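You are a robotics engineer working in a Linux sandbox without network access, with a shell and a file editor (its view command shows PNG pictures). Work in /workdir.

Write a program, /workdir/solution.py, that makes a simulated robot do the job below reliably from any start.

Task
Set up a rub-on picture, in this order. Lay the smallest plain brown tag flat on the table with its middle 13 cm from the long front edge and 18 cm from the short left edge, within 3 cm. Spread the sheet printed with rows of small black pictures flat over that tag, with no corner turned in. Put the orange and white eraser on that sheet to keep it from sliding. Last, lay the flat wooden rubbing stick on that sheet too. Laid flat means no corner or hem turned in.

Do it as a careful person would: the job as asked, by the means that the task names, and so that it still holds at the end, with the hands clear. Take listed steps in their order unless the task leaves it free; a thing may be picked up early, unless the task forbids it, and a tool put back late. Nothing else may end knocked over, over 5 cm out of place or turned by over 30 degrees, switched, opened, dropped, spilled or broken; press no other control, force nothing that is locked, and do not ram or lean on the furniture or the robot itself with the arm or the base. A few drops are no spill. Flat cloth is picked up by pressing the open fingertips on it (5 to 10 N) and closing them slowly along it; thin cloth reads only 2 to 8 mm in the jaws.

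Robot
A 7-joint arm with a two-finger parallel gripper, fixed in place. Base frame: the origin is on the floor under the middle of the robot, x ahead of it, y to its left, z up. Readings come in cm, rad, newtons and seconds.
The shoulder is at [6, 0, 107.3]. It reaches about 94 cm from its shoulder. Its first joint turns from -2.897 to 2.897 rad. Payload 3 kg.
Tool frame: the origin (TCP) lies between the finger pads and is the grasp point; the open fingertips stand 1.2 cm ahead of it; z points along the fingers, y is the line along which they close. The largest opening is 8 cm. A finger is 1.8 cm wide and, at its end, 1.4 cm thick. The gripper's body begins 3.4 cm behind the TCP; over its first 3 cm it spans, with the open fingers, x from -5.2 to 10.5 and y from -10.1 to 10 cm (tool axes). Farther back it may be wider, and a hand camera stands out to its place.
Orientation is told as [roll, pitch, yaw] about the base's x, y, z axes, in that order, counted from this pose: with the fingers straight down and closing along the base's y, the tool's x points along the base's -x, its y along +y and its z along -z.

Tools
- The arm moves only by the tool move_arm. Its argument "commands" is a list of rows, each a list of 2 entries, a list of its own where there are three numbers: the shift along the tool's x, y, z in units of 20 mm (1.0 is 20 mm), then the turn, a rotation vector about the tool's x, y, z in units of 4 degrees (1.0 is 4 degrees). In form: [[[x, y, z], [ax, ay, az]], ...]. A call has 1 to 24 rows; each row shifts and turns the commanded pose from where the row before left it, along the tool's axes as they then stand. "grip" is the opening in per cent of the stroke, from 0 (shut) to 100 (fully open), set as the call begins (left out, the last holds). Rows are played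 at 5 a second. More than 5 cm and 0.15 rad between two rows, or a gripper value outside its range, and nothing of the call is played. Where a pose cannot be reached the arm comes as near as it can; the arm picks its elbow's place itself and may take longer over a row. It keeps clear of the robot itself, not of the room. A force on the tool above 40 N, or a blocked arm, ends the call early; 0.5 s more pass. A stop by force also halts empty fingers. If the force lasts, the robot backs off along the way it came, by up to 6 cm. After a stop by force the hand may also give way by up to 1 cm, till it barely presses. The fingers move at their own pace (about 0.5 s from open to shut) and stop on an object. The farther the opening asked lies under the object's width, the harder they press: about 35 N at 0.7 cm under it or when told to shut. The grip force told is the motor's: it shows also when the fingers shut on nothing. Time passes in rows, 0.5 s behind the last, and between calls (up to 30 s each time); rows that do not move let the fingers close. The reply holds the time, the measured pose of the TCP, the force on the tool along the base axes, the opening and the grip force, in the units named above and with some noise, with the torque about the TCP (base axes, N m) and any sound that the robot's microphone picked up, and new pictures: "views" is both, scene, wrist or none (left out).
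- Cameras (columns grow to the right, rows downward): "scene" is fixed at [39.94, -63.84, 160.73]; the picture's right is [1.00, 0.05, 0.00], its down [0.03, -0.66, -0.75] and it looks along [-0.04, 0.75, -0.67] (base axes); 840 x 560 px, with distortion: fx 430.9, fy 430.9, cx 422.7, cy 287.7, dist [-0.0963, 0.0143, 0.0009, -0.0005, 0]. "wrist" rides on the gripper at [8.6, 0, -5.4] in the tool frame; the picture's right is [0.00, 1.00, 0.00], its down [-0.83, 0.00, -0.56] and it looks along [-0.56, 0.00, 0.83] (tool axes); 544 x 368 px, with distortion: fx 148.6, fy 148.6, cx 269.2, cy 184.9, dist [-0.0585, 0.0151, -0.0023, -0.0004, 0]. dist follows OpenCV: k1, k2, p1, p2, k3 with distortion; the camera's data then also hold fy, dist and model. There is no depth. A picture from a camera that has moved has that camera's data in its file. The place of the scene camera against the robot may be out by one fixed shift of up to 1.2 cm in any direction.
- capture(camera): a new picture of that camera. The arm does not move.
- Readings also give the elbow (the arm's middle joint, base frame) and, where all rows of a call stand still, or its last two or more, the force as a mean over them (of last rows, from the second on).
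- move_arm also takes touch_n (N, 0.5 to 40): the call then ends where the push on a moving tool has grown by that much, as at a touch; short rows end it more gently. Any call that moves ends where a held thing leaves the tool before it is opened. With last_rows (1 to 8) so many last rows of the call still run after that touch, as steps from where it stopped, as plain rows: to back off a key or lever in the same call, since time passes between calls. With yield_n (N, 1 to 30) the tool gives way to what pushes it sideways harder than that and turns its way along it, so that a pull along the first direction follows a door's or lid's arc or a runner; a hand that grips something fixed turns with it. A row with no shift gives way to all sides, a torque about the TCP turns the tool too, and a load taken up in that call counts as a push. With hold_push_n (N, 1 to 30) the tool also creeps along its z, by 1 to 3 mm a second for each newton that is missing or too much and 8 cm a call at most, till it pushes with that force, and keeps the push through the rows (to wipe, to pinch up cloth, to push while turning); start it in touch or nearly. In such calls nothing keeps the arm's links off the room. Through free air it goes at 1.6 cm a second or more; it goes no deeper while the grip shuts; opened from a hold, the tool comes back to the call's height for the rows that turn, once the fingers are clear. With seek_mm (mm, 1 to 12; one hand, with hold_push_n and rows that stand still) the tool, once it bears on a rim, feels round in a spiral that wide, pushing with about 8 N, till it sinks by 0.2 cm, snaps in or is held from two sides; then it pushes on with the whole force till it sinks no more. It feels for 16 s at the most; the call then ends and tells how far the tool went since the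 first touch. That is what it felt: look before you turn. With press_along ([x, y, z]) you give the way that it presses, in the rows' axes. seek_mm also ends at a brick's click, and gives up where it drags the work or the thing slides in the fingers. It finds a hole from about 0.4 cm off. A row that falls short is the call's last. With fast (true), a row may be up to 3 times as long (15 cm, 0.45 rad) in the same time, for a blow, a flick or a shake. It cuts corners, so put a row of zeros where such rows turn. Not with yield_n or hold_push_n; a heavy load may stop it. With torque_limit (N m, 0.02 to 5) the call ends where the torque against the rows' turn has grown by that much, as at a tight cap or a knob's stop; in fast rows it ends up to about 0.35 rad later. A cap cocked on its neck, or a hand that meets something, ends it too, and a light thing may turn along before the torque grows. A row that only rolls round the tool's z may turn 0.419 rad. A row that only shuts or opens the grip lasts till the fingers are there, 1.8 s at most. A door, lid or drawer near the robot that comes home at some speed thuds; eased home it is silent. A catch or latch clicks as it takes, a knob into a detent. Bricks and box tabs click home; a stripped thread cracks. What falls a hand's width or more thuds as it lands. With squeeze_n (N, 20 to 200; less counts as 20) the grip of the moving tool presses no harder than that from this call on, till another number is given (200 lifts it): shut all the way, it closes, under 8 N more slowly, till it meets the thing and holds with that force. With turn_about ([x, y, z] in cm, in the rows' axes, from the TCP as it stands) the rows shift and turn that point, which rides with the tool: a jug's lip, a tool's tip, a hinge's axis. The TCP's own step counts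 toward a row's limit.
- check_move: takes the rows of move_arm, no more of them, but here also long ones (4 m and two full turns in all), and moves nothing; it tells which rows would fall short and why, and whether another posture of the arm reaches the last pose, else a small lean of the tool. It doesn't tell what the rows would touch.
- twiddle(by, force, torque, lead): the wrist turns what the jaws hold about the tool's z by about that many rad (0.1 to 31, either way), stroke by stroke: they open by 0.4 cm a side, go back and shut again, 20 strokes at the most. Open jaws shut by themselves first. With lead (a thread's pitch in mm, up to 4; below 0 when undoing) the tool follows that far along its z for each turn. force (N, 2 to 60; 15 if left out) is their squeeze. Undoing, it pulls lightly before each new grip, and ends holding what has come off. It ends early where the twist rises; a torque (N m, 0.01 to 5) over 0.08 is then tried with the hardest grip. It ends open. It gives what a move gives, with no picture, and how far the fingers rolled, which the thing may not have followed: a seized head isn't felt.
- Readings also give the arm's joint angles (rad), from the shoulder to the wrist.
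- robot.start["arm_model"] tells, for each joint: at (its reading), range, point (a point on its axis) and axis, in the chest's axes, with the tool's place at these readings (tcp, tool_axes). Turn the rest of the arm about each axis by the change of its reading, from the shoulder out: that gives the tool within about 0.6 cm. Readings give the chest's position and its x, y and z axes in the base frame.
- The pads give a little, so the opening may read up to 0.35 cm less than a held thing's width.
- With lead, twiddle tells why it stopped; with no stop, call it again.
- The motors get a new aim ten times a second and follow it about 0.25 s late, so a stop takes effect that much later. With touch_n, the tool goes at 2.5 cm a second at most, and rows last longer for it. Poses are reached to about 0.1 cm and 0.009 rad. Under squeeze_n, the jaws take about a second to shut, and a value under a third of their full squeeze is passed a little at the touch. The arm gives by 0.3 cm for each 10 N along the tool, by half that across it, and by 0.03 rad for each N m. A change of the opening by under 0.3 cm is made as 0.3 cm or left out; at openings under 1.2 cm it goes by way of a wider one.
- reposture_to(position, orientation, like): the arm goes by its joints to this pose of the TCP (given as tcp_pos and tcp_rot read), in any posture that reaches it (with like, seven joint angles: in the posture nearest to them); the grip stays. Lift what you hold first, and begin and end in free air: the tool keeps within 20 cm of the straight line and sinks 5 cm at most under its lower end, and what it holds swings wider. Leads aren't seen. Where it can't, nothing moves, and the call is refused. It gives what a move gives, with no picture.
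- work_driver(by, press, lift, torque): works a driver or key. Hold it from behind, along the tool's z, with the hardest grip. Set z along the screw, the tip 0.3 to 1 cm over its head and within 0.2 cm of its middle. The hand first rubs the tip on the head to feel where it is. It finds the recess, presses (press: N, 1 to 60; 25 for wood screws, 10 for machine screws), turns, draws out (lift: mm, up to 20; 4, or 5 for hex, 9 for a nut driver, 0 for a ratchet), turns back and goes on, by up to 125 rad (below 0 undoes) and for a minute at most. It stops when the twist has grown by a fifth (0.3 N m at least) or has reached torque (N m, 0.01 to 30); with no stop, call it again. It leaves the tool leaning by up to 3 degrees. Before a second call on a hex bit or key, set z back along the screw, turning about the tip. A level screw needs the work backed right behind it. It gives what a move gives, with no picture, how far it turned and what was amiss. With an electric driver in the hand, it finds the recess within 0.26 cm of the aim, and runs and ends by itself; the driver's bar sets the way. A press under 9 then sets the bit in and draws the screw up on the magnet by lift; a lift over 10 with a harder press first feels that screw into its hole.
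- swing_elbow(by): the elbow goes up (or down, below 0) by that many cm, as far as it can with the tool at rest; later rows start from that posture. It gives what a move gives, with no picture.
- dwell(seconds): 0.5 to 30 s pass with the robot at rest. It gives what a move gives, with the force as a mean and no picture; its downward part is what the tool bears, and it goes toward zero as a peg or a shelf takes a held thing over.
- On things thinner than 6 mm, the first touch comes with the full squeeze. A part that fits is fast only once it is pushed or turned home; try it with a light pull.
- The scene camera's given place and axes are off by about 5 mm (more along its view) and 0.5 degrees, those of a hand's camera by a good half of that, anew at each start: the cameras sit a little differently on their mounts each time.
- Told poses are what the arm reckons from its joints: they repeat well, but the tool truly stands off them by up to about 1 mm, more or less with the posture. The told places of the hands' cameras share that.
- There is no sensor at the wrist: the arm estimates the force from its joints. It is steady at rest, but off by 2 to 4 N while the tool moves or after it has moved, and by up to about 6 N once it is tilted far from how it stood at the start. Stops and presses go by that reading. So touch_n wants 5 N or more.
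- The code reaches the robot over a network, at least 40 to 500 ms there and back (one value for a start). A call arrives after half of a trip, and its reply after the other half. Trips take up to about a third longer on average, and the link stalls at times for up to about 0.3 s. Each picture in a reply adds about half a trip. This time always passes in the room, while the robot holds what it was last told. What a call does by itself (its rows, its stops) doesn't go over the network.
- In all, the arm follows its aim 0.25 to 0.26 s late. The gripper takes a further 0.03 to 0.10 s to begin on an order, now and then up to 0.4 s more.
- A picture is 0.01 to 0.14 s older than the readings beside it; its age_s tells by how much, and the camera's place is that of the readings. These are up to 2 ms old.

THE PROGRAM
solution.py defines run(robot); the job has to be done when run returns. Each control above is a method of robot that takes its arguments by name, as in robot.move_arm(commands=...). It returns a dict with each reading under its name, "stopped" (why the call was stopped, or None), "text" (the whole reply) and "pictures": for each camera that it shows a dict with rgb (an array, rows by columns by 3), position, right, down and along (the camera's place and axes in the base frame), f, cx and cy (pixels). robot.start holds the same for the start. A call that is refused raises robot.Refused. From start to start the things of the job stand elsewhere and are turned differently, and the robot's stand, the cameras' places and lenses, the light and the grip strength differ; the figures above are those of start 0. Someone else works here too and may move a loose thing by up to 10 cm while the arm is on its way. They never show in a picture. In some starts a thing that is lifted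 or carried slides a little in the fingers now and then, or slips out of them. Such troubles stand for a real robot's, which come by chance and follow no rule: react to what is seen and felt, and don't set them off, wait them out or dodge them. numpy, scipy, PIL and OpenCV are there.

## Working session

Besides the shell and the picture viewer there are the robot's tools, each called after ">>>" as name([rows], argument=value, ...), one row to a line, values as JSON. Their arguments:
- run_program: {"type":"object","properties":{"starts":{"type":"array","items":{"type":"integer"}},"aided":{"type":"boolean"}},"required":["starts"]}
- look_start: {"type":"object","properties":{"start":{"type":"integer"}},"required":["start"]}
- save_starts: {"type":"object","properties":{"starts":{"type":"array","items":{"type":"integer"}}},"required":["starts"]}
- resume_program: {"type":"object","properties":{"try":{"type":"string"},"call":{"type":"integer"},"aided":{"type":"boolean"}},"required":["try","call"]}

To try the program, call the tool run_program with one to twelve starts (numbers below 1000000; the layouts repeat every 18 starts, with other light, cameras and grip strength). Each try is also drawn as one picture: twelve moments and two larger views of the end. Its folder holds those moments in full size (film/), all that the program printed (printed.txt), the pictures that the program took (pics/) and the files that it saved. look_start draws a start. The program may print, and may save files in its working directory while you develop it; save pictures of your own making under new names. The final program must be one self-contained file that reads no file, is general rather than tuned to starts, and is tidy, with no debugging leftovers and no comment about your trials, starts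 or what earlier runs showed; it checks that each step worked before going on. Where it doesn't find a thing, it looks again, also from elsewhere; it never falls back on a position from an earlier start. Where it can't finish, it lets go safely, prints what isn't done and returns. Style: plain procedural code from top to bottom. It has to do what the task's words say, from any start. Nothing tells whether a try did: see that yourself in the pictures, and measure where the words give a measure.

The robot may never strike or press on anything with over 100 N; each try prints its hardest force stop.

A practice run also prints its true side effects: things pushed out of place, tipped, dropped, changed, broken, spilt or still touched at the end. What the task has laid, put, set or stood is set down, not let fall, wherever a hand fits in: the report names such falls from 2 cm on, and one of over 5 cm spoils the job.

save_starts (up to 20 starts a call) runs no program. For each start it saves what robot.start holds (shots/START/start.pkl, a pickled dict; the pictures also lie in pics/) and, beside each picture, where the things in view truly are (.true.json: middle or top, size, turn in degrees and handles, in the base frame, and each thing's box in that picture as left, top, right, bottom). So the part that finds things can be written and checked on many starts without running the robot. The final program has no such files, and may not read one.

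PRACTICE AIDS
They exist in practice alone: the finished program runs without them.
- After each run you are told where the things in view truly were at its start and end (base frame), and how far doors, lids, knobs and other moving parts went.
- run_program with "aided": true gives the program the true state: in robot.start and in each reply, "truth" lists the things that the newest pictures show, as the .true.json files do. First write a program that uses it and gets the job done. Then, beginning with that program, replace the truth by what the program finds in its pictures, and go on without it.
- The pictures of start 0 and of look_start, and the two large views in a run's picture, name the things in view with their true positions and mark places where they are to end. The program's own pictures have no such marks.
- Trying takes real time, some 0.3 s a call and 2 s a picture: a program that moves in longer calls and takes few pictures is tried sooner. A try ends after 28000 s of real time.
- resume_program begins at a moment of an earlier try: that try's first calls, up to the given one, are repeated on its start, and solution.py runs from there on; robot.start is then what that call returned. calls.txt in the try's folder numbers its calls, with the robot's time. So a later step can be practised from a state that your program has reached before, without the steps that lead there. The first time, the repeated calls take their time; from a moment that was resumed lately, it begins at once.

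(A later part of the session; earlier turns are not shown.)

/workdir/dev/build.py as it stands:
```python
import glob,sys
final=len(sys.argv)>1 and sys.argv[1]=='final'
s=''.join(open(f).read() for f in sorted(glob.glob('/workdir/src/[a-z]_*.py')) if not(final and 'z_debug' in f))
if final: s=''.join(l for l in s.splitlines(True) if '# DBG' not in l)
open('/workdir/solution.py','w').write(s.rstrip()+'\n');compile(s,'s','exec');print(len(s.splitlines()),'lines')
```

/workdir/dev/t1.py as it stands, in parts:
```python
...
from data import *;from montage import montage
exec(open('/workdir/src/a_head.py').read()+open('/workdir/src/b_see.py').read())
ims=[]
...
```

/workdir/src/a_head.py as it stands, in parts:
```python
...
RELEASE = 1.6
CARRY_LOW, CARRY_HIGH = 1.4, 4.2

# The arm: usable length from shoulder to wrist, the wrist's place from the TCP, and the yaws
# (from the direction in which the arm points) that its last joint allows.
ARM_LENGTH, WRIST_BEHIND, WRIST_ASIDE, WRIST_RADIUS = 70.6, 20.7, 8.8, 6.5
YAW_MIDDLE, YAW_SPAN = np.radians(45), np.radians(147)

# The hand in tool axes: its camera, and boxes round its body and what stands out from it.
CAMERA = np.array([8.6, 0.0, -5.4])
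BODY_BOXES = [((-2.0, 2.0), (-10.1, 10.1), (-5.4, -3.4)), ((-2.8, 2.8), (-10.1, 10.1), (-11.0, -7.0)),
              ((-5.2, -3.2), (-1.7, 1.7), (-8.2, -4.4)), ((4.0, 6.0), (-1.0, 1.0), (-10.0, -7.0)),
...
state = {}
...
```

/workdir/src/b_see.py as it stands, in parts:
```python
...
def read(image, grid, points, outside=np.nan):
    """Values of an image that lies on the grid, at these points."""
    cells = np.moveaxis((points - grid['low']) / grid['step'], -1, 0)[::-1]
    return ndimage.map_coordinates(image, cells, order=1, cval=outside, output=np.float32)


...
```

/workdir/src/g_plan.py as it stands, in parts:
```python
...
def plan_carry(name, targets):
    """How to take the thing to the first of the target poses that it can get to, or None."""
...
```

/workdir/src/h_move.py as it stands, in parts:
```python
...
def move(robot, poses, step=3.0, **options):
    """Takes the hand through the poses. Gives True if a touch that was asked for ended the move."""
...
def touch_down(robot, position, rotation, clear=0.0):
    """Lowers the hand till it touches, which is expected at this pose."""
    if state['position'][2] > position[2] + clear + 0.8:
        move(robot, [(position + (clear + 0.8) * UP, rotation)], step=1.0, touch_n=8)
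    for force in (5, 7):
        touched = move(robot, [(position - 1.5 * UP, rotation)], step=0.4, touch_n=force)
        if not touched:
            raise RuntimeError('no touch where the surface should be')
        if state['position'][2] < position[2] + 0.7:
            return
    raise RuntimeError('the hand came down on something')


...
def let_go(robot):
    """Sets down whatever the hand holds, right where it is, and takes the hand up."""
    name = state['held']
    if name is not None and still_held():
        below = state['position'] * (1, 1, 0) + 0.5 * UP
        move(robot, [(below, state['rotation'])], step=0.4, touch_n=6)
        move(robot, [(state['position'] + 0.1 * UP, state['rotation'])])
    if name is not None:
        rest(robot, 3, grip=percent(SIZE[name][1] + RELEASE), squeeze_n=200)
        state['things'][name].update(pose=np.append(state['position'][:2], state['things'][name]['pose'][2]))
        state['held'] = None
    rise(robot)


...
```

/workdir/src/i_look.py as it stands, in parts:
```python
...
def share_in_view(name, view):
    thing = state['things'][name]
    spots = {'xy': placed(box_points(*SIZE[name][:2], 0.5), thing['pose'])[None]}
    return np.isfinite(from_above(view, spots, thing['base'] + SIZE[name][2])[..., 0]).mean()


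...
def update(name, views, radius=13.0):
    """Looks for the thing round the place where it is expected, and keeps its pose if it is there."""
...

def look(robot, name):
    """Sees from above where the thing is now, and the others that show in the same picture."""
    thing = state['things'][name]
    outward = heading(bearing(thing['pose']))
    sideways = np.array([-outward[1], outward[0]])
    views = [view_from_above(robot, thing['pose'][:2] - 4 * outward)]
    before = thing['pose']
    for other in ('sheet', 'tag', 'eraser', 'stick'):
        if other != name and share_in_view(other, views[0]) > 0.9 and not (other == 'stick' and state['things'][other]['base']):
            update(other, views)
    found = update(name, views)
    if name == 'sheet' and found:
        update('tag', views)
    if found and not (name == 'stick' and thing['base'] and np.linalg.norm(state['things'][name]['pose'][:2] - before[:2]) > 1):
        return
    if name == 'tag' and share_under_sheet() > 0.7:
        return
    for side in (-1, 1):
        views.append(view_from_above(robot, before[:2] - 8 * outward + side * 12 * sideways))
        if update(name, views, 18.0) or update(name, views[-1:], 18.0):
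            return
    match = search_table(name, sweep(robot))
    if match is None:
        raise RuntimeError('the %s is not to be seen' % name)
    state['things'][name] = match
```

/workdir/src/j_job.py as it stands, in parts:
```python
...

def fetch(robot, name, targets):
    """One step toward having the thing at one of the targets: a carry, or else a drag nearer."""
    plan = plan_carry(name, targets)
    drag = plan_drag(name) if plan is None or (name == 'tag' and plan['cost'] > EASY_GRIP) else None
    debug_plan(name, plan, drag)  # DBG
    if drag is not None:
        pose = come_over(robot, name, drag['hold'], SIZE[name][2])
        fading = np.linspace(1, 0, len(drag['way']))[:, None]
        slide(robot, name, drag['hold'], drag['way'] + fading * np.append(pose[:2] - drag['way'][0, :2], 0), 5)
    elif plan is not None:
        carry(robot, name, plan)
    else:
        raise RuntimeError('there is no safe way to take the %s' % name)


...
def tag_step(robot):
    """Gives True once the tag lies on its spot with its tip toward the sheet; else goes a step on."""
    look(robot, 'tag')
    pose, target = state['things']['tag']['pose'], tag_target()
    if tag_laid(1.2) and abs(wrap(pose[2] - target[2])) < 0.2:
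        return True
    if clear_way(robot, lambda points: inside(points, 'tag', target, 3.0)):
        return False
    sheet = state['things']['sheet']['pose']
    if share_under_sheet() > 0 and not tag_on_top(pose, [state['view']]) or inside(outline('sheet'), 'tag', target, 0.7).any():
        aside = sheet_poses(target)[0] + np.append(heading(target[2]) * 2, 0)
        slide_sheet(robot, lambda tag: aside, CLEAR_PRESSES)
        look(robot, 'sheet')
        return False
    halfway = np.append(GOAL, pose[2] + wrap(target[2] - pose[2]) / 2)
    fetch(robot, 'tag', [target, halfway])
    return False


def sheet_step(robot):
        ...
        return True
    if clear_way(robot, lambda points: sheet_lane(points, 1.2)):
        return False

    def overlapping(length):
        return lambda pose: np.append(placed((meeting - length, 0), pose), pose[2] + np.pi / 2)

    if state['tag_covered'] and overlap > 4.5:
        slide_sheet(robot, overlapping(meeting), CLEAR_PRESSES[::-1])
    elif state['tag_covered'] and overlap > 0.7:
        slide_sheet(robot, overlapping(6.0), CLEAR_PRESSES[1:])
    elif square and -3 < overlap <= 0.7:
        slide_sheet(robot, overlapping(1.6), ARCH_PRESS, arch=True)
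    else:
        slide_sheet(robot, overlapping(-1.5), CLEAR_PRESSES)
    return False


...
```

```bash
cd /workdir; cat runs/011_start0/log.txt | cut -c1-200
```

```text
  #0 note<run t0.0 p[-0.6, 38.37, 118.92] yaw0 tilt0 F[0.0, 0.0, 0.0] w8.01/0 q1 1.14 q7 1.49  
  #1 note<fly t2.8 p[14.04, 45.32, 128.89] yaw80 tilt0 F[-1.5, 0.2, 0.5] w8.01/0 q1 1.34 q7 -0.01  
  #2 note<rest t3.5 p[14.02, 45.3, 128.9] yaw80 tilt0 F[-1.4, 0.1, 0.6] w8.01/0 q1 1.34 q7 -0.01  
  #3 note<fly t5.4 p[38.56, 32.47, 128.92] yaw45 tilt0 F[-1.1, 1.3, 1.3] w8.01/0 q1 0.78 q7 -0.00  
  #4 note<rest t6.2 p[38.54, 32.52, 128.91] yaw45 tilt0 F[-1.1, 1.2, 1.2] w8.01/0 q1 0.78 q7 -0.00  
  #5 note<fly t8.7 p[51.3, 8.03, 128.87] yaw10 tilt0 F[-1.7, 0.3, 0.9] w8.01/0 q1 0.17 q7 -0.00  
  #6 note<rest t9.4 p[51.3, 8.03, 128.88] yaw10 tilt0 F[-1.7, 0.2, 0.9] w8.01/0 q1 0.17 q7 -0.00  
  #7 note<fly t15.8 p[61.35, 16.04, 22.99] yaw240 tilt30 F[-0.4, -0.3, 1.2] w8.01/0 q1 0.90 q7 -2.60  
  #8 note<rest t16.6 p[61.33, 16.06, 22.99] yaw240 tilt30 F[-0.4, -0.3, 1.1] w8.01/0 q1 0.90 q7 -2.60  
  #9 note<fly t18.6 p[56.25, 39.57, 22.99] yaw253 tilt30 F[-1.0, 0.5, 1.7] w8.01/0 q1 0.52 q7 -3.00  
  #10 note<rest t19.3 p[56.24, 39.57, 22.94] yaw253 tilt30 F[-0.9, 0.3, 2.0] w8.01/0 q1 0.52 q7 -3.01  
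  #11 note<fly t20.7 p[35.59, 39.21, 23.03] yaw271 tilt30 F[-1.1, -0.4, 1.9] w8.01/0 q1 0.67 q7 -3.00  
  #12 note<rest t21.4 p[35.71, 39.24, 23.0] yaw271 tilt30 F[-0.8, 0.4, 1.9] w8.01/0 q1 0.67 q7 -3.01  
  #13 note<fly t23.2 p[19.61, 49.25, 23.01] yaw282 tilt30 F[0.1, -1.4, 2.1] w8.01/0 q1 0.99 q7 -2.98  
  #14 note<rest t23.9 p[19.63, 49.24, 23.0] yaw282 tilt30 F[-0.1, -1.2, 2.2] w8.01/0 q1 0.99 q7 -2.98  
  #15 note<fly t25.1 p[1.72, 39.53, 22.96] yaw297 tilt30 F[-1.1, 0.1, 2.6] w8.01/0 q1 1.14 q7 -2.92  
  #16 note<rest t25.9 p[1.83, 39.58, 22.96] yaw297 tilt30 F[-0.6, 0.3, 2.4] w8.01/0 q1 1.14 q7 -2.92  
  #17 note<fly t27.9 p[20.14, 27.27, 22.97] yaw288 tilt30 F[-1.0, 0.3, 2.4] w8.01/0 q1 1.56 q7 -2.92  
  #18 note<rest t28.7 p[20.11, 27.31, 22.98] yaw288 tilt30 F[-1.1, 0.3, 2.5] w8.01/0 q1 1.56 q7 -2.92  
  #19 note<fly t29.9 p[0.68, 17.98, 22.99] yaw309 tilt30 F[-0.1, 0.7, 1.9] w8.01/0 q1 1.72 q7 -3.00  
  #20 note<rest t30.7 p[0.69, 17.99, 22.98] yaw309 tilt30 F[0.1, 0.0, 1.9] w8.01/0 q1 1.72 q7 -3.00  
  #21 note<fly t32.5 p[21.26, 10.32, 23.01] yaw296 tilt30 F[-1.8, -0.6, 2.0] w8.01/0 q1 1.64 q7 -2.76  
  #22 note<rest t33.3 p[21.24, 10.32, 23.03] yaw296 tilt30 F[-1.8, -0.4, 1.7] w8.01/0 q1 1.64 q7 -2.76  
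  #23 note<fly t34.9 p[43.21, 17.07, 23.03] yaw265 tilt30 F[-2.5, 0.9, 3.0] w8.01/0 q1 1.21 q7 -2.65  
  #24 note<rest t35.7 p[43.18, 17.07, 23.02] yaw265 tilt30 F[-2.6, 0.8, 3.0] w8.01/0 q1 1.21 q7 -2.65  
    see tag (10.0 26.4 90) b0 s1.02 truth (9.9 26.3 90)
    see sheet (44.8 17.0 107) b0 s0.99 truth (44.8 16.9 107)
    see eraser (57.8 30.9 61) b0 s0.90 truth (58.0 30.7 62)
    see stick (62.7 20.0 0) b3 s1.04 truth (62.8 19.9 0)
SURVEY origin [-7.44 48.93 90.17] angle -45.25 mount [ 0.16  0.34 -0.52] [ 0.01  0.13 -0.09] tallest 15.5
  #25 note<fly t42.6 p[14.22, 18.73, 23.01] yaw298 tilt30 F[0.1, -0.1, 1.6] w8.01/0 q1 1.74 q7 -2.85  
  #26 note<rest t44.1 p[14.15, 18.67, 23.0] yaw298 tilt30 F[-0.2, -0.1, 2.0] w8.01/0 q1 1.74 q7 -2.85  
    see eraser (57.1 31.0 48) b0 s0.78 truth (58.0 30.7 62)
    see tag (9.9 26.4 90) b0 s1.01 truth (9.9 26.3 90)
PLAN tag carry c0.2 off[-0.3  0.   1.2] skew0 h1.4 to (18.0 13.0 45) drag None
  #27 note<fly t50.5 p[9.94, 26.13, 23.01] yaw90 tilt0 F[-0.4, 0.1, 0.2] w8.01/0 q1 1.47 q7 0.58  
  #28 note<move t52.0 p[9.91, 26.05, 9.16] yaw90 tilt0 F[0.3, 0.5, 1.3] w8.01/0 q1 1.44 q7 0.57  
  #29 note<rest t52.8 p[9.93, 26.05, 9.21] yaw90 tilt0 F[0.3, 0.4, 1.4] w8.01/0 q1 1.44 q7 0.57  
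    see tag (9.9 26.3 90) b0 s1.12 truth (9.9 26.3 90)
  #30 note<move t53.9 p[9.96, 26.08, 3.99] yaw90 tilt0 F[-0.6, -0.3, 1.4] w8.01/0 q1 1.43 q7 0.57  
  #31 note<rest t54.7 p[9.96, 26.06, 3.99] yaw90 tilt0 F[-0.5, -0.3, 1.0] w8.01/0 q1 1.43 q7 0.57  
    see tag (9.9 26.2 90) b0 s1.00 truth (9.9 26.3 90)
  #32 note<move t56.0 p[9.87, 25.98, 2.33] yaw90 tilt0 F[-1.2, 0.9, 1.5] w8.01/0 q1 1.43 q7 0.58  
  #33 note<move t57.7 p[9.84, 25.98, 1.11] yaw90 tilt0 F[0.6, 0.4, 1.8] w8.01/0 q1 1.43 q7 0.57 stopped in row 5: the force on the tool changed by as much as was asked; the commanded pos 
  #34 note<move t58.4 p[9.84, 25.98, 1.2] yaw90 tilt0 F[0.7, -0.1, 1.1] w8.01/0 q1 1.43 q7 0.57  
  #35 note<rest t61.0 p[9.85, 25.99, 1.21] yaw90 tilt0 F[-0.1, 0.6, 0.4] w5.90/20 q1 1.43 q7 0.58  
  #36 note<move t62.1 p[9.84, 25.92, 2.65] yaw90 tilt0 F[-0.3, 1.3, -1.1] w5.90/20 q1 1.42 q7 0.57  
  #37 note<move t63.5 p[9.89, 21.08, 2.57] yaw83 tilt0 F[-0.8, 0.8, 1.7] w5.02/0 q1 1.47 q7 0.75 stopped in row 4: the held thing left the tool; the commanded pose is now the measured one 
MISHAP a move was stopped: stopped in row 4: the held thing left the tool; the commanded pose is now the measured one
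  #38 note<rest t64.8 p[9.89, 21.09, 2.56] yaw83 tilt0 F[-0.5, 0.9, 1.6] w7.62/0 q1 1.47 q7 0.75  
  #39 note<move t66.8 p[9.86, 21.09, 22.97] yaw83 tilt0 F[-0.2, 0.5, 1.6] w7.62/0 q1 1.43 q7 0.76  
  #40 note<fly t72.4 p[14.4, 13.57, 23.03] yaw301 tilt30 F[-0.1, -0.5, 2.2] w7.62/0 q1 1.70 q7 -2.85  
  #41 note<rest t73.7 p[14.4, 13.58, 23.03] yaw301 tilt30 F[-0.2, -0.6, 2.2] w8.01/0 q1 1.70 q7 -2.85  
    see eraser (57.0 31.0 47) b0 s0.72 truth (58.0 30.7 62)
    see tag (9.9 24.5 91) b0 s1.00 truth (9.9 24.4 90)
PLAN tag carry c0.2 off[-0.3  0.   1.2] skew0 h1.4 to (18.0 13.0 45) drag None
  #42 note<fly t80.1 p[9.94, 24.13, 22.97] yaw91 tilt0 F[1.0, -0.3, 0.8] w8.01/0 q1 1.40 q7 0.59  
  #43 note<move t81.7 p[9.87, 24.23, 9.32] yaw91 tilt0 F[-0.6, 0.1, 1.7] w8.01/0 q1 1.38 q7 0.60  
  #44 note<rest t82.4 p[9.87, 24.2, 9.28] yaw91 tilt0 F[-0.3, 0.1, 1.4] w8.01/0 q1 1.38 q7 0.60  
    see tag (9.8 24.5 90) b0 s1.13 truth (9.9 24.4 90)
  #45 note<move t83.5 p[9.88, 24.14, 4.05] yaw91 tilt0 F[0.2, 0.6, 0.8] w8.01/0 q1 1.37 q7 0.60  
  #46 note<rest t84.3 p[9.89, 24.13, 4.05] yaw91 tilt0 F[0.3, 0.6, 0.5] w8.01/0 q1 1.37 q7 0.60  
    see tag (4.1 19.8 84) b0 s1.19 truth (4.0 19.8 84)
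MISHAP the tag has moved
  #47 note<move t86.5 p[9.89, 24.13, 22.87] yaw91 tilt0 F[-1.0, 0.5, -0.9] w8.01/0 q1 1.34 q7 0.60  
  #48 note<fly t91.9 p[9.27, 12.75, 22.98] yaw306 tilt30 F[-1.1, 0.4, 2.3] w8.01/0 q1 1.88 q7 -2.82  
  #49 note<rest t92.6 p[9.27, 12.77, 22.99] yaw306 tilt30 F[-1.1, 0.4, 2.1] w8.01/0 q1 1.88 q7 -2.82  
    see eraser (56.9 31.0 44) b0 s0.71 truth (58.0 30.7 62)
    see tag (4.1 19.8 83) b0 s1.03 truth (4.0 19.8 84)
PLAN tag carry c0.2 off[-0.3  0.   1.2] skew0 h1.4 to (18.0 13.0 42) drag None
  #50 note<fly t99.2 p[4.0, 19.5, 23.0] yaw83 tilt0 F[-0.8, 0.3, -1.2] w8.01/0 q1 1.58 q7 0.84  
  #51 note<move t100.9 p[4.09, 19.59, 9.17] yaw83 tilt0 F[-0.5, 0.5, 0.6] w8.01/0 q1 1.47 q7 0.86  
  #52 note<rest t101.7 p[4.09, 19.57, 9.19] yaw83 tilt0 F[-0.5, 0.4, 0.7] w8.01/0 q1 1.47 q7 0.86  
    see tag (4.0 19.8 84) b0 s1.21 truth (4.0 19.8 84)
  #53 note<move t102.8 p[4.0, 19.55, 4.02] yaw83 tilt0 F[-0.2, 1.6, 1.7] w8.01/0 q1 1.46 q7 0.86  
  #54 note<rest t103.5 p[4.0, 19.53, 4.04] yaw83 tilt0 F[-0.1, 1.4, 1.5] w8.01/0 q1 1.46 q7 0.87  
    see tag (4.0 19.7 84) b0 s1.12 truth (4.0 19.8 84)
  #55 note<move t104.9 p[3.91, 19.45, 2.32] yaw83 tilt0 F[-0.2, -0.4, 1.8] w8.01/0 q1 1.46 q7 0.87  
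  #56 note<move t106.4 p[3.98, 19.4, 1.09] yaw83 tilt0 F[-0.2, 1.0, 2.2] w8.01/0 q1 1.46 q7 0.87 stopped in row 5: the force on the tool passed its limit at 40 N (the readings are from af 
  #57 note<move t107.2 p[3.98, 19.4, 1.19] yaw83 tilt0 F[-0.3, 0.8, 1.8] w8.01/0 q1 1.46 q7 0.87  
  #58 note<rest t109.7 p[3.98, 19.38, 1.2] yaw83 tilt0 F[-0.3, 0.7, 1.8] w5.90/20 q1 1.46 q7 0.87  
  #59 note<move t110.9 p[3.99, 19.38, 2.58] yaw84 tilt0 F[-0.2, 0.0, 0.0] w5.90/20 q1 1.46 q7 0.86  
  #60 note<move t114.6 p[17.74, 12.85, 2.57] yaw42 tilt0 F[-0.8, 0.9, 1.0] w5.90/20 q1 1.45 q7 1.45  
  #61 note<move t116.4 p[17.86, 12.82, 1.14] yaw42 tilt0 F[1.0, 0.7, 0.5] w5.90/20 q1 1.44 q7 1.45 stopped in row 6: the force on the tool changed by as much as was asked; the commanded pos 
  #62 note<move t117.2 p[17.84, 12.8, 1.25] yaw41 tilt0 F[0.0, 0.6, 0.1] w5.90/20 q1 1.44 q7 1.47  
  #63 note<rest t118.5 p[17.84, 12.82, 1.24] yaw41 tilt0 F[0.1, 0.7, 0.2] w7.59/0 q1 1.44 q7 1.47  
  #64 note<move t120.7 p[17.93, 12.83, 23.02] yaw41 tilt0 F[0.7, 1.5, 0.9] w7.59/0 q1 1.44 q7 1.47  
  #65 note<fly t127.1 p[19.63, 9.17, 22.98] yaw299 tilt30 F[1.0, -0.3, 1.4] w7.59/0 q1 1.70 q7 -2.76  
  #66 note<rest t128.4 p[19.62, 9.18, 22.98] yaw299 tilt30 F[1.1, -0.3, 1.2] w8.01/0 q1 1.70 q7 -2.76  
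    see eraser (57.1 30.9 48) b0 s0.59 truth (58.0 30.7 62)
    see tag (18.2 13.2 41) b0 s1.06 truth (18.2 13.0 41)
PLAN tag carry c0.2 off[-0.3  0.   1.2] skew0 h1.4 to (18.0 13.0 0) drag None
  #67 note<fly t131.5 p[17.96, 12.96, 22.96] yaw221 tilt0 F[0.0, 0.5, 0.6] w8.01/0 q1 1.45 q7 -1.67  
  #68 note<move t133.1 p[18.0, 12.96, 9.27] yaw221 tilt0 F[0.4, 0.4, 1.2] w8.01/0 q1 1.43 q7 -1.68  
  #69 note<rest t133.8 p[17.97, 12.98, 9.26] yaw221 tilt0 F[0.5, 0.3, 1.0] w8.01/0 q1 1.43 q7 -1.68  
    see tag (18.3 13.2 41) b0 s1.18 truth (18.2 13.0 41)
  #70 note<move t135.0 p[17.98, 12.97, 3.96] yaw221 tilt0 F[-0.3, 0.3, 0.8] w8.01/0 q1 1.42 q7 -1.68  
  #71 note<rest t135.8 p[17.99, 12.95, 3.98] yaw221 tilt0 F[-0.2, 0.2, 1.0] w8.01/0 q1 1.42 q7 -1.68  
    see tag (18.3 13.2 41) b0 s1.20 truth (18.2 13.0 41)
  #72 note<move t137.1 p[18.08, 13.06, 2.29] yaw221 tilt0 F[0.2, 1.2, 1.9] w8.01/0 q1 1.41 q7 -1.69  
  #73 note<move t138.8 p[18.0, 13.06, 1.09] yaw221 tilt0 F[-0.6, 0.7, 4.5] w7.98/0 q1 1.41 q7 -1.69 stopped in row 6: the force on the tool changed by as much as was asked; the commanded pos 
  #74 note<move t139.6 p[18.09, 12.97, 1.18] yaw221 tilt0 F[-0.6, 0.4, 2.0] w8.01/0 q1 1.41 q7 -1.69  
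  #75 note<rest t142.1 p[18.08, 12.98, 1.19] yaw222 tilt0 F[-1.0, 0.9, 0.9] w5.90/17 q1 1.41 q7 -1.70  
  #76 note<move t143.3 p[18.09, 12.93, 2.56] yaw221 tilt0 F[-0.2, 1.4, -0.3] w5.90/18 q1 1.40 q7 -1.68  
  #77 note<move t145.4 p[17.62, 13.03, 2.6] yaw180 tilt0 F[-0.1, 0.3, 0.8] w5.90/17 q1 1.38 q7 -0.97  
  #78 note<move t147.2 p[17.67, 13.02, 1.12] yaw180 tilt0 F[0.0, 0.8, 1.4] w5.90/17 q1 1.37 q7 -0.96 stopped in row 6: the force on the tool changed by as much as was asked; the commanded pos 
  #79 note<move t148.0 p[17.65, 13.02, 1.25] yaw180 tilt0 F[0.0, 0.6, 0.3] w5.90/17 q1 1.37 q7 -0.96  
  #80 note<rest t149.3 p[17.65, 13.02, 1.25] yaw180 tilt0 F[0.1, 0.5, 0.5] w7.62/0 q1 1.37 q7 -0.96  
  #81 note<move t151.5 p[17.65, 13.09, 23.05] yaw180 tilt0 F[-0.9, -0.2, -0.1] w7.62/0 q1 1.33 q7 -0.98  
  #82 note<fly t154.6 p[19.66, 9.16, 23.01] yaw299 tilt30 F[0.8, 0.5, 1.5] w7.62/0 q1 1.72 q7 -2.73  
  #83 note<rest t155.9 p[19.66, 9.16, 23.01] yaw299 tilt30 F[0.8, 0.6, 1.5] w8.01/0 q1 1.72 q7 -2.73  
    see eraser (57.1 30.9 46) b0 s0.60 truth (58.0 30.7 62)
    see tag (17.8 13.1 -0) b0 s1.02 truth (17.7 13.0 0)
  #84 note<fly t157.9 p[43.93, 17.14, 22.96] yaw263 tilt30 F[-1.7, 0.4, 2.4] w8.01/0 q1 1.09 q7 -2.75  
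  #85 note<rest t158.6 p[43.88, 17.15, 22.95] yaw264 tilt30 F[-1.5, 0.5, 2.4] w8.01/0 q1 1.09 q7 -2.75  
    see eraser (57.8 30.8 62) b0 s0.92 truth (58.0 30.7 62)
    see sheet (44.7 17.0 107) b0 s1.00 truth (44.8 16.9 107)
    see tag (18.2 13.2 -0) b0 s1.10 truth (17.7 13.0 0)
SHEET overlap -14.16 aside 4.01 square False covered False
```

View /workdir/start0/pics/000_scene.png

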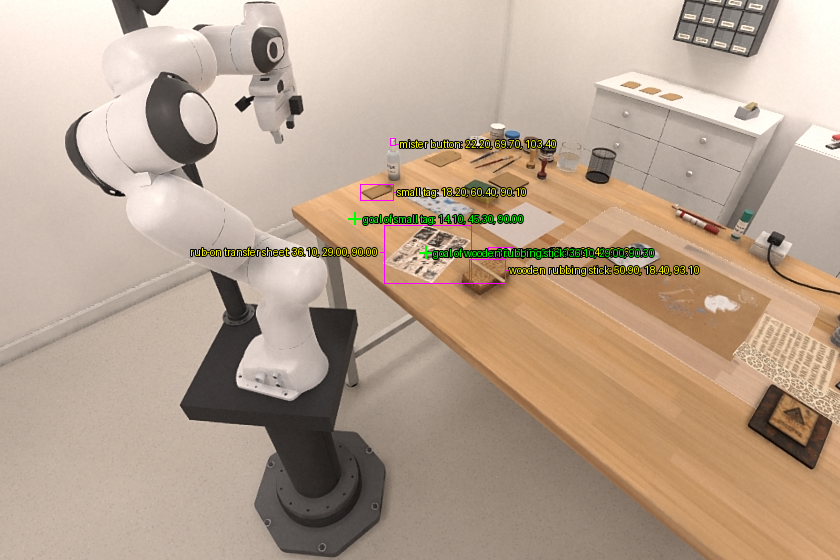

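```bash
cd /workdir; python - <<'E'
import re
def sub(f,a,b,n=1):
    s=open(f).read(); assert s.count(a)>=1,(f,a); open(f,'w').write(s.replace(a,b) if n==0 else s.replace(a,b,n))
sub('src/a_head.py',"""CARRY_LOW, CARRY_HIGH = 1.4, 4.2
""","""CARRY_LOW, CARRY_HIGH = 1.4, 4.2

# Where the open fingertips press on the sheet to slide it: the spot in the sheet's own axes (x along
# its length, y toward the tag) and the hand's yaw.
ARCH_PRESS = ((0.0, 4.4), np.pi / 2)
MIDDLE_PRESS = ((0.0, 0.0), np.pi / 2)
REAR_PRESS = ((0.0, -5.8), np.pi / 2)
END_PRESSES = [((-8.5, 0.0), 0.0), ((8.5, 0.0), 0.0)]
ANY_PRESS = [MIDDLE_PRESS, REAR_PRESS, *END_PRESSES]
""")
sub('src/j_job.py',"aside, CLEAR_PRESSES)","aside, ANY_PRESS)")
sub('src/j_job.py',"overlapping(meeting), CLEAR_PRESSES[::-1])","overlapping(meeting), END_PRESSES)")
sub('src/j_job.py',"overlapping(6.0), CLEAR_PRESSES[1:])","overlapping(6.0), [REAR_PRESS, *END_PRESSES])")
sub('src/j_job.py',"overlapping(1.6), ARCH_PRESS,","overlapping(1.6), [ARCH_PRESS],")
sub('src/j_job.py',"overlapping(-1.5), CLEAR_PRESSES)","overlapping(-1.5), ANY_PRESS)")
sub('src/j_job.py','''def fetch(robot, name, targets):
    """One step toward having the thing at one of the targets: a carry, or else a drag nearer."""
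    plan = plan_carry(name, targets)
''','''def fetch(robot, name, targets, stopover=None):
    """One step toward having the thing at one of the targets: a carry, or else a drag nearer.

    The stopover is a pose to grip it anew at, should the targets ask for an awkward grip."""
    plan = plan_carry(name, targets)
    if stopover is not None and (plan is None or plan['cost'] > 4):
        other = plan_carry(name, [stopover])
        if other is not None and (plan is None or other['cost'] < plan['cost'] - 2):
            plan = other
''')
sub('src/j_job.py',"fetch(robot, 'tag', [target, halfway])","fetch(robot, 'tag', [target], halfway)")
sub('src/h_move.py',"step=0.4, touch_n=force)","step=0.2, touch_n=force)")
sub('src/h_move.py',"step=0.4, touch_n=6)","step=0.25, touch_n=6)")
sub('src/i_look.py','''        if other != name and share_in_view(other, views[0]) > 0.9 and not (other == 'stick' and state['things'][other]['base']):
            update(other, views)
    found = update(name, views)
    if name == 'sheet' and found:
        update('tag', views)
''','''        if other != name and not state['things'][other]['base'] and share_in_view(other, views[0]) > 0.9:
            glance(other, views[0])
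    found = update(name, views)
    if name == 'sheet' and found:
        glance('tag', views[0])
''')
sub('src/i_look.py','''def look(robot, name):''','''def glance(name, view):
    """Updates a thing from a view that was aimed elsewhere; if it is slanted, only after a clear move."""
    before = state['things'][name]
    slant = np.linalg.norm(before['pose'][:2] - view['position'][:2]) / view['position'][2]
    if update(name, [view]) and slant > 0.7:
        if np.linalg.norm(state['things'][name]['pose'][:2] - before['pose'][:2]) < 1.2 * slant:
            state['things'][name] = before


def look(robot, name):''')
E
python dev/build.py
```

```text
1408 lines
```

>>> run_program(starts=[0,1,2,9], aided=true)

```text
start 0: the program ran to its end; ended at 415 s after 191 calls; force stops 0; side effects: none; picture: runs/012_start0/film.png
truly, at the start (base frame, cm): small tag middle [18.2, 60.4, 90.1], turned -45.0 degrees; near left table corner top [14.1, 45.3, 90.0], turned -45.0 degrees; rub-on transfer sheet middle [36.1, 29.0, 90.0], its own corners [[24.6, 23.2, 90.1], [37.7, 16.3, 90.0], [47.5, 34.8, 90.0], [34.4, 41.7, 90.1]], 100% lying open; eraser middle [55.2, 29.4, 90.6], turned 17.0 degrees; wooden rubbing stick middle [50.9, 18.4, 93.1], turned -45.0 degrees; mister button middle [22.2, 69.7, 103.4], slid to -0.0 (shut 0.0, open 0.7)
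truly, at the end (base frame, cm): near left table corner top [14.1, 45.3, 90.0], turned -45.0 degrees; rub-on transfer sheet middle [14.6, 45.2, 90.2], its own corners [[2.0, 43.1, 90.0], [12.4, 32.6, 90.0], [27.3, 47.3, 90.0], [16.9, 57.8, 90.0]], 100% lying open; eraser middle [16.6, 43.6, 90.9], turned 45.0 degrees; wooden rubbing stick middle [45.5, 24.9, 91.6], turned -40.0 degrees; sanding block middle [51.1, 18.6, 91.5], turned 45.0 degrees; white backing paper middle [63.2, 44.7, 90.0], its own corners [[50.5, 42.6, 90.0], [60.9, 32.1, 90.0], [75.9, 46.8, 90.0], [65.6, 57.3, 90.0]], 100% lying open; cotton rag middle [38.1, 53.6, 90.1], its own corners [[27.3, 56.7, 90.1], [42.2, 43.5, 90.1], [42.6, 43.7, 90.3], [27.6, 56.6, 90.3]], 53% lying open; sponge middle [51.2, 59.8, 91.6]
truly, parts that move: mister button slides from 0 (shut) to 7 (open) mm: -0 at the start, -0 to -0 on the way, -0 at the end
mishap: a move was stopped: stopped in row 3: the held thing left the tool; the commanded pose is now the measured one
mishap: a move was stopped: stopped in row 6: the held thing left the tool; the commanded pose is now the measured one
mishap: the stick has moved
mishap: the stick has moved
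mishap: the stick has moved
mishap: the stick has moved
mishap: the stick has moved
mishap: the stick has moved
Stopped: the stick has moved
Not done: the stick on the sheet

start 1: the program ran to its end; ended at 375 s after 200 calls; force stops 0; side effects: none; picture: runs/012_start1/film.png
truly, at the start (base frame, cm): small tag middle [35.3, 69.9, 90.1], turned -45.0 degrees; near left table corner top [14.1, 45.3, 90.0], turned -45.0 degrees; rub-on transfer sheet middle [36.1, 29.0, 90.0], its own corners [[24.6, 23.2, 90.1], [37.7, 16.3, 90.0], [47.5, 34.8, 90.0], [34.4, 41.7, 90.1]], 100% lying open; eraser middle [51.9, 44.5, 90.6], turned -72.0 degrees; wooden rubbing stick middle [50.9, 18.4, 93.1], turned -45.0 degrees; mister button middle [22.2, 69.7, 103.4], slid to -0.0 (shut 0.0, open 0.7); water mister middle [22.2, 69.7, 96.0], turned -45.0 degrees; cotton rag middle [38.1, 53.6, 90.1], its own corners [[27.3, 56.7, 90.1], [42.2, 43.5, 90.1], [42.6, 43.7, 90.3], [27.6, 56.6, 90.3]], 53% lying open; sponge middle [51.2, 59.8, 91.6]
truly, at the end (base frame, cm): small tag middle [14.3, 45.7, 90.1], turned -132.0 degrees; near left table corner top [14.1, 45.3, 90.0], turned -45.0 degrees; rub-on transfer sheet middle [14.7, 45.5, 90.2], its own corners [[2.2, 42.8, 90.0], [13.0, 32.8, 90.0], [27.3, 48.2, 90.0], [16.4, 58.2, 90.0]], 100% lying open; eraser middle [16.8, 43.9, 90.9], turned -133.0 degrees; wooden rubbing stick middle [12.4, 47.8, 90.4], turned -133.0 degrees; mister button middle [22.2, 69.7, 103.4], slid to -0.0 (shut 0.0, open 0.7); water mister middle [22.2, 69.7, 96.0], turned -45.0 degrees; cotton rag middle [38.1, 53.6, 90.1], its own corners [[27.3, 56.7, 90.1], [42.2, 43.5, 90.1], [42.6, 43.7, 90.3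], [27.6, 56.6, 90.3]], 53% lying open
truly, parts that move: mister button slides from 0 (shut) to 7 (open) mm: -0 at the start, -0 to -0 on the way, -0 at the end
Done.

start 2: the program ran to its end; ended at 336 s after 147 calls; force stops 0; side effects: none; picture: runs/012_start2/film.png
truly, at the start (base frame, cm): small tag middle [17.5, 67.5, 90.1], turned -45.0 degrees; near left table corner top [14.1, 52.3, 90.0], turned -45.0 degrees; rub-on transfer sheet middle [36.0, 36.1, 90.0], its own corners [[24.6, 30.3, 90.1], [37.7, 23.3, 90.0], [47.5, 41.9, 90.0], [34.4, 48.8, 90.1]], 100% lying open; eraser middle [49.3, 48.4, 90.6], turned 5.0 degrees; wooden rubbing stick middle [50.9, 25.5, 93.1], turned -45.0 degrees; cotton rag middle [38.1, 60.7, 90.1], its own corners [[27.3, 63.8, 90.1], [42.2, 50.6, 90.1], [42.6, 50.8, 90.3], [27.6, 63.7, 90.3]], 53% lying open; mister button middle [22.2, 76.7, 103.4], slid to -0.0 (shut 0.0, open 0.7); sanding block middle [50.9, 25.5, 91.5], turned 45.0 degrees; water mister middle [22.2, 76.7, 96.0], turned -45.0 degrees; sponge middle [51.2, 66.8, 91.6]
truly, at the end (base frame, cm): small tag middle [14.3, 52.5, 90.1], turned -134.0 degrees; near left table corner top [14.1, 52.3, 90.0], turned -45.0 degrees; rub-on transfer sheet middle [14.5, 52.4, 90.2], its own corners [[1.9, 49.7, 90.0], [12.8, 39.7, 90.0], [27.0, 55.1, 90.0], [16.2, 65.2, 90.0]], 100% lying open; eraser middle [16.6, 50.8, 90.9], turned 46.0 degrees; wooden rubbing stick middle [12.3, 54.6, 90.4], turned -134.0 degrees; mister button middle [22.2, 76.7, 103.4], slid to -0.0 (shut 0.0, open 0.7); water mister middle [22.2, 76.7, 96.0], turned -45.0 degrees; cotton rag middle [38.1, 60.7, 90.1], its own corners [[27.3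, 63.8, 90.1], [42.2, 50.6, 90.1], [42.6, 50.8, 90.3], [27.6, 63.7, 90.3]], 53% lying open
truly, parts that move: mister button slides from 0 (shut) to 7 (open) mm: -0 at the start, -0 to -0 on the way, -0 at the end
Done.

start 9: the program ran to its end; ended at 270 s after 130 calls; force stops 0; side effects: none; picture: runs/012_start9/film.png
truly, at the start (base frame, cm): small tag middle [36.4, 73.2, 90.1], turned -45.0 degrees; near left table corner top [14.1, 45.3, 90.0], turned -45.0 degrees; rub-on transfer sheet middle [36.1, 29.0, 90.0], its own corners [[24.6, 23.2, 90.1], [37.7, 16.2, 90.0], [47.5, 34.8, 90.0], [34.5, 41.7, 90.1]], 100% lying open; eraser middle [54.6, 47.9, 90.6], turned -127.0 degrees; wooden rubbing stick middle [50.9, 18.4, 93.1], turned -45.0 degrees; sanding block middle [50.9, 18.4, 91.5], turned 45.0 degrees
truly, at the end (base frame, cm): small tag middle [14.4, 45.0, 90.1], turned -135.0 degrees; near left table corner top [14.1, 45.3, 90.0], turned -45.0 degrees; rub-on transfer sheet middle [14.9, 44.7, 90.2], its own corners [[2.2, 42.5, 90.0], [12.7, 32.0, 90.0], [27.5, 46.9, 90.0], [17.0, 57.4, 90.0]], 100% lying open; eraser middle [16.8, 42.9, 90.9], turned -135.0 degrees; wooden rubbing stick middle [12.5, 46.9, 90.4], turned 45.0 degrees; mister button middle [22.3, 69.6, 103.4], slid to -0.0 (shut 0.0, open 0.7); water mister middle [22.3, 69.6, 96.0], turned -45.0 degrees; cotton rag middle [38.1, 53.6, 90.1], its own corners [[27.3, 56.7, 90.1], [42.2, 43.5, 90.1], [42.6, 43.7, 90.3], [27.6, 56.6, 90.3]], 53% lying open
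truly, parts that move: mister button slides from 0 (shut) to 7 (open) mm: -0 at the start, -0 to -0 on the way, -0 at the end
Done.
```

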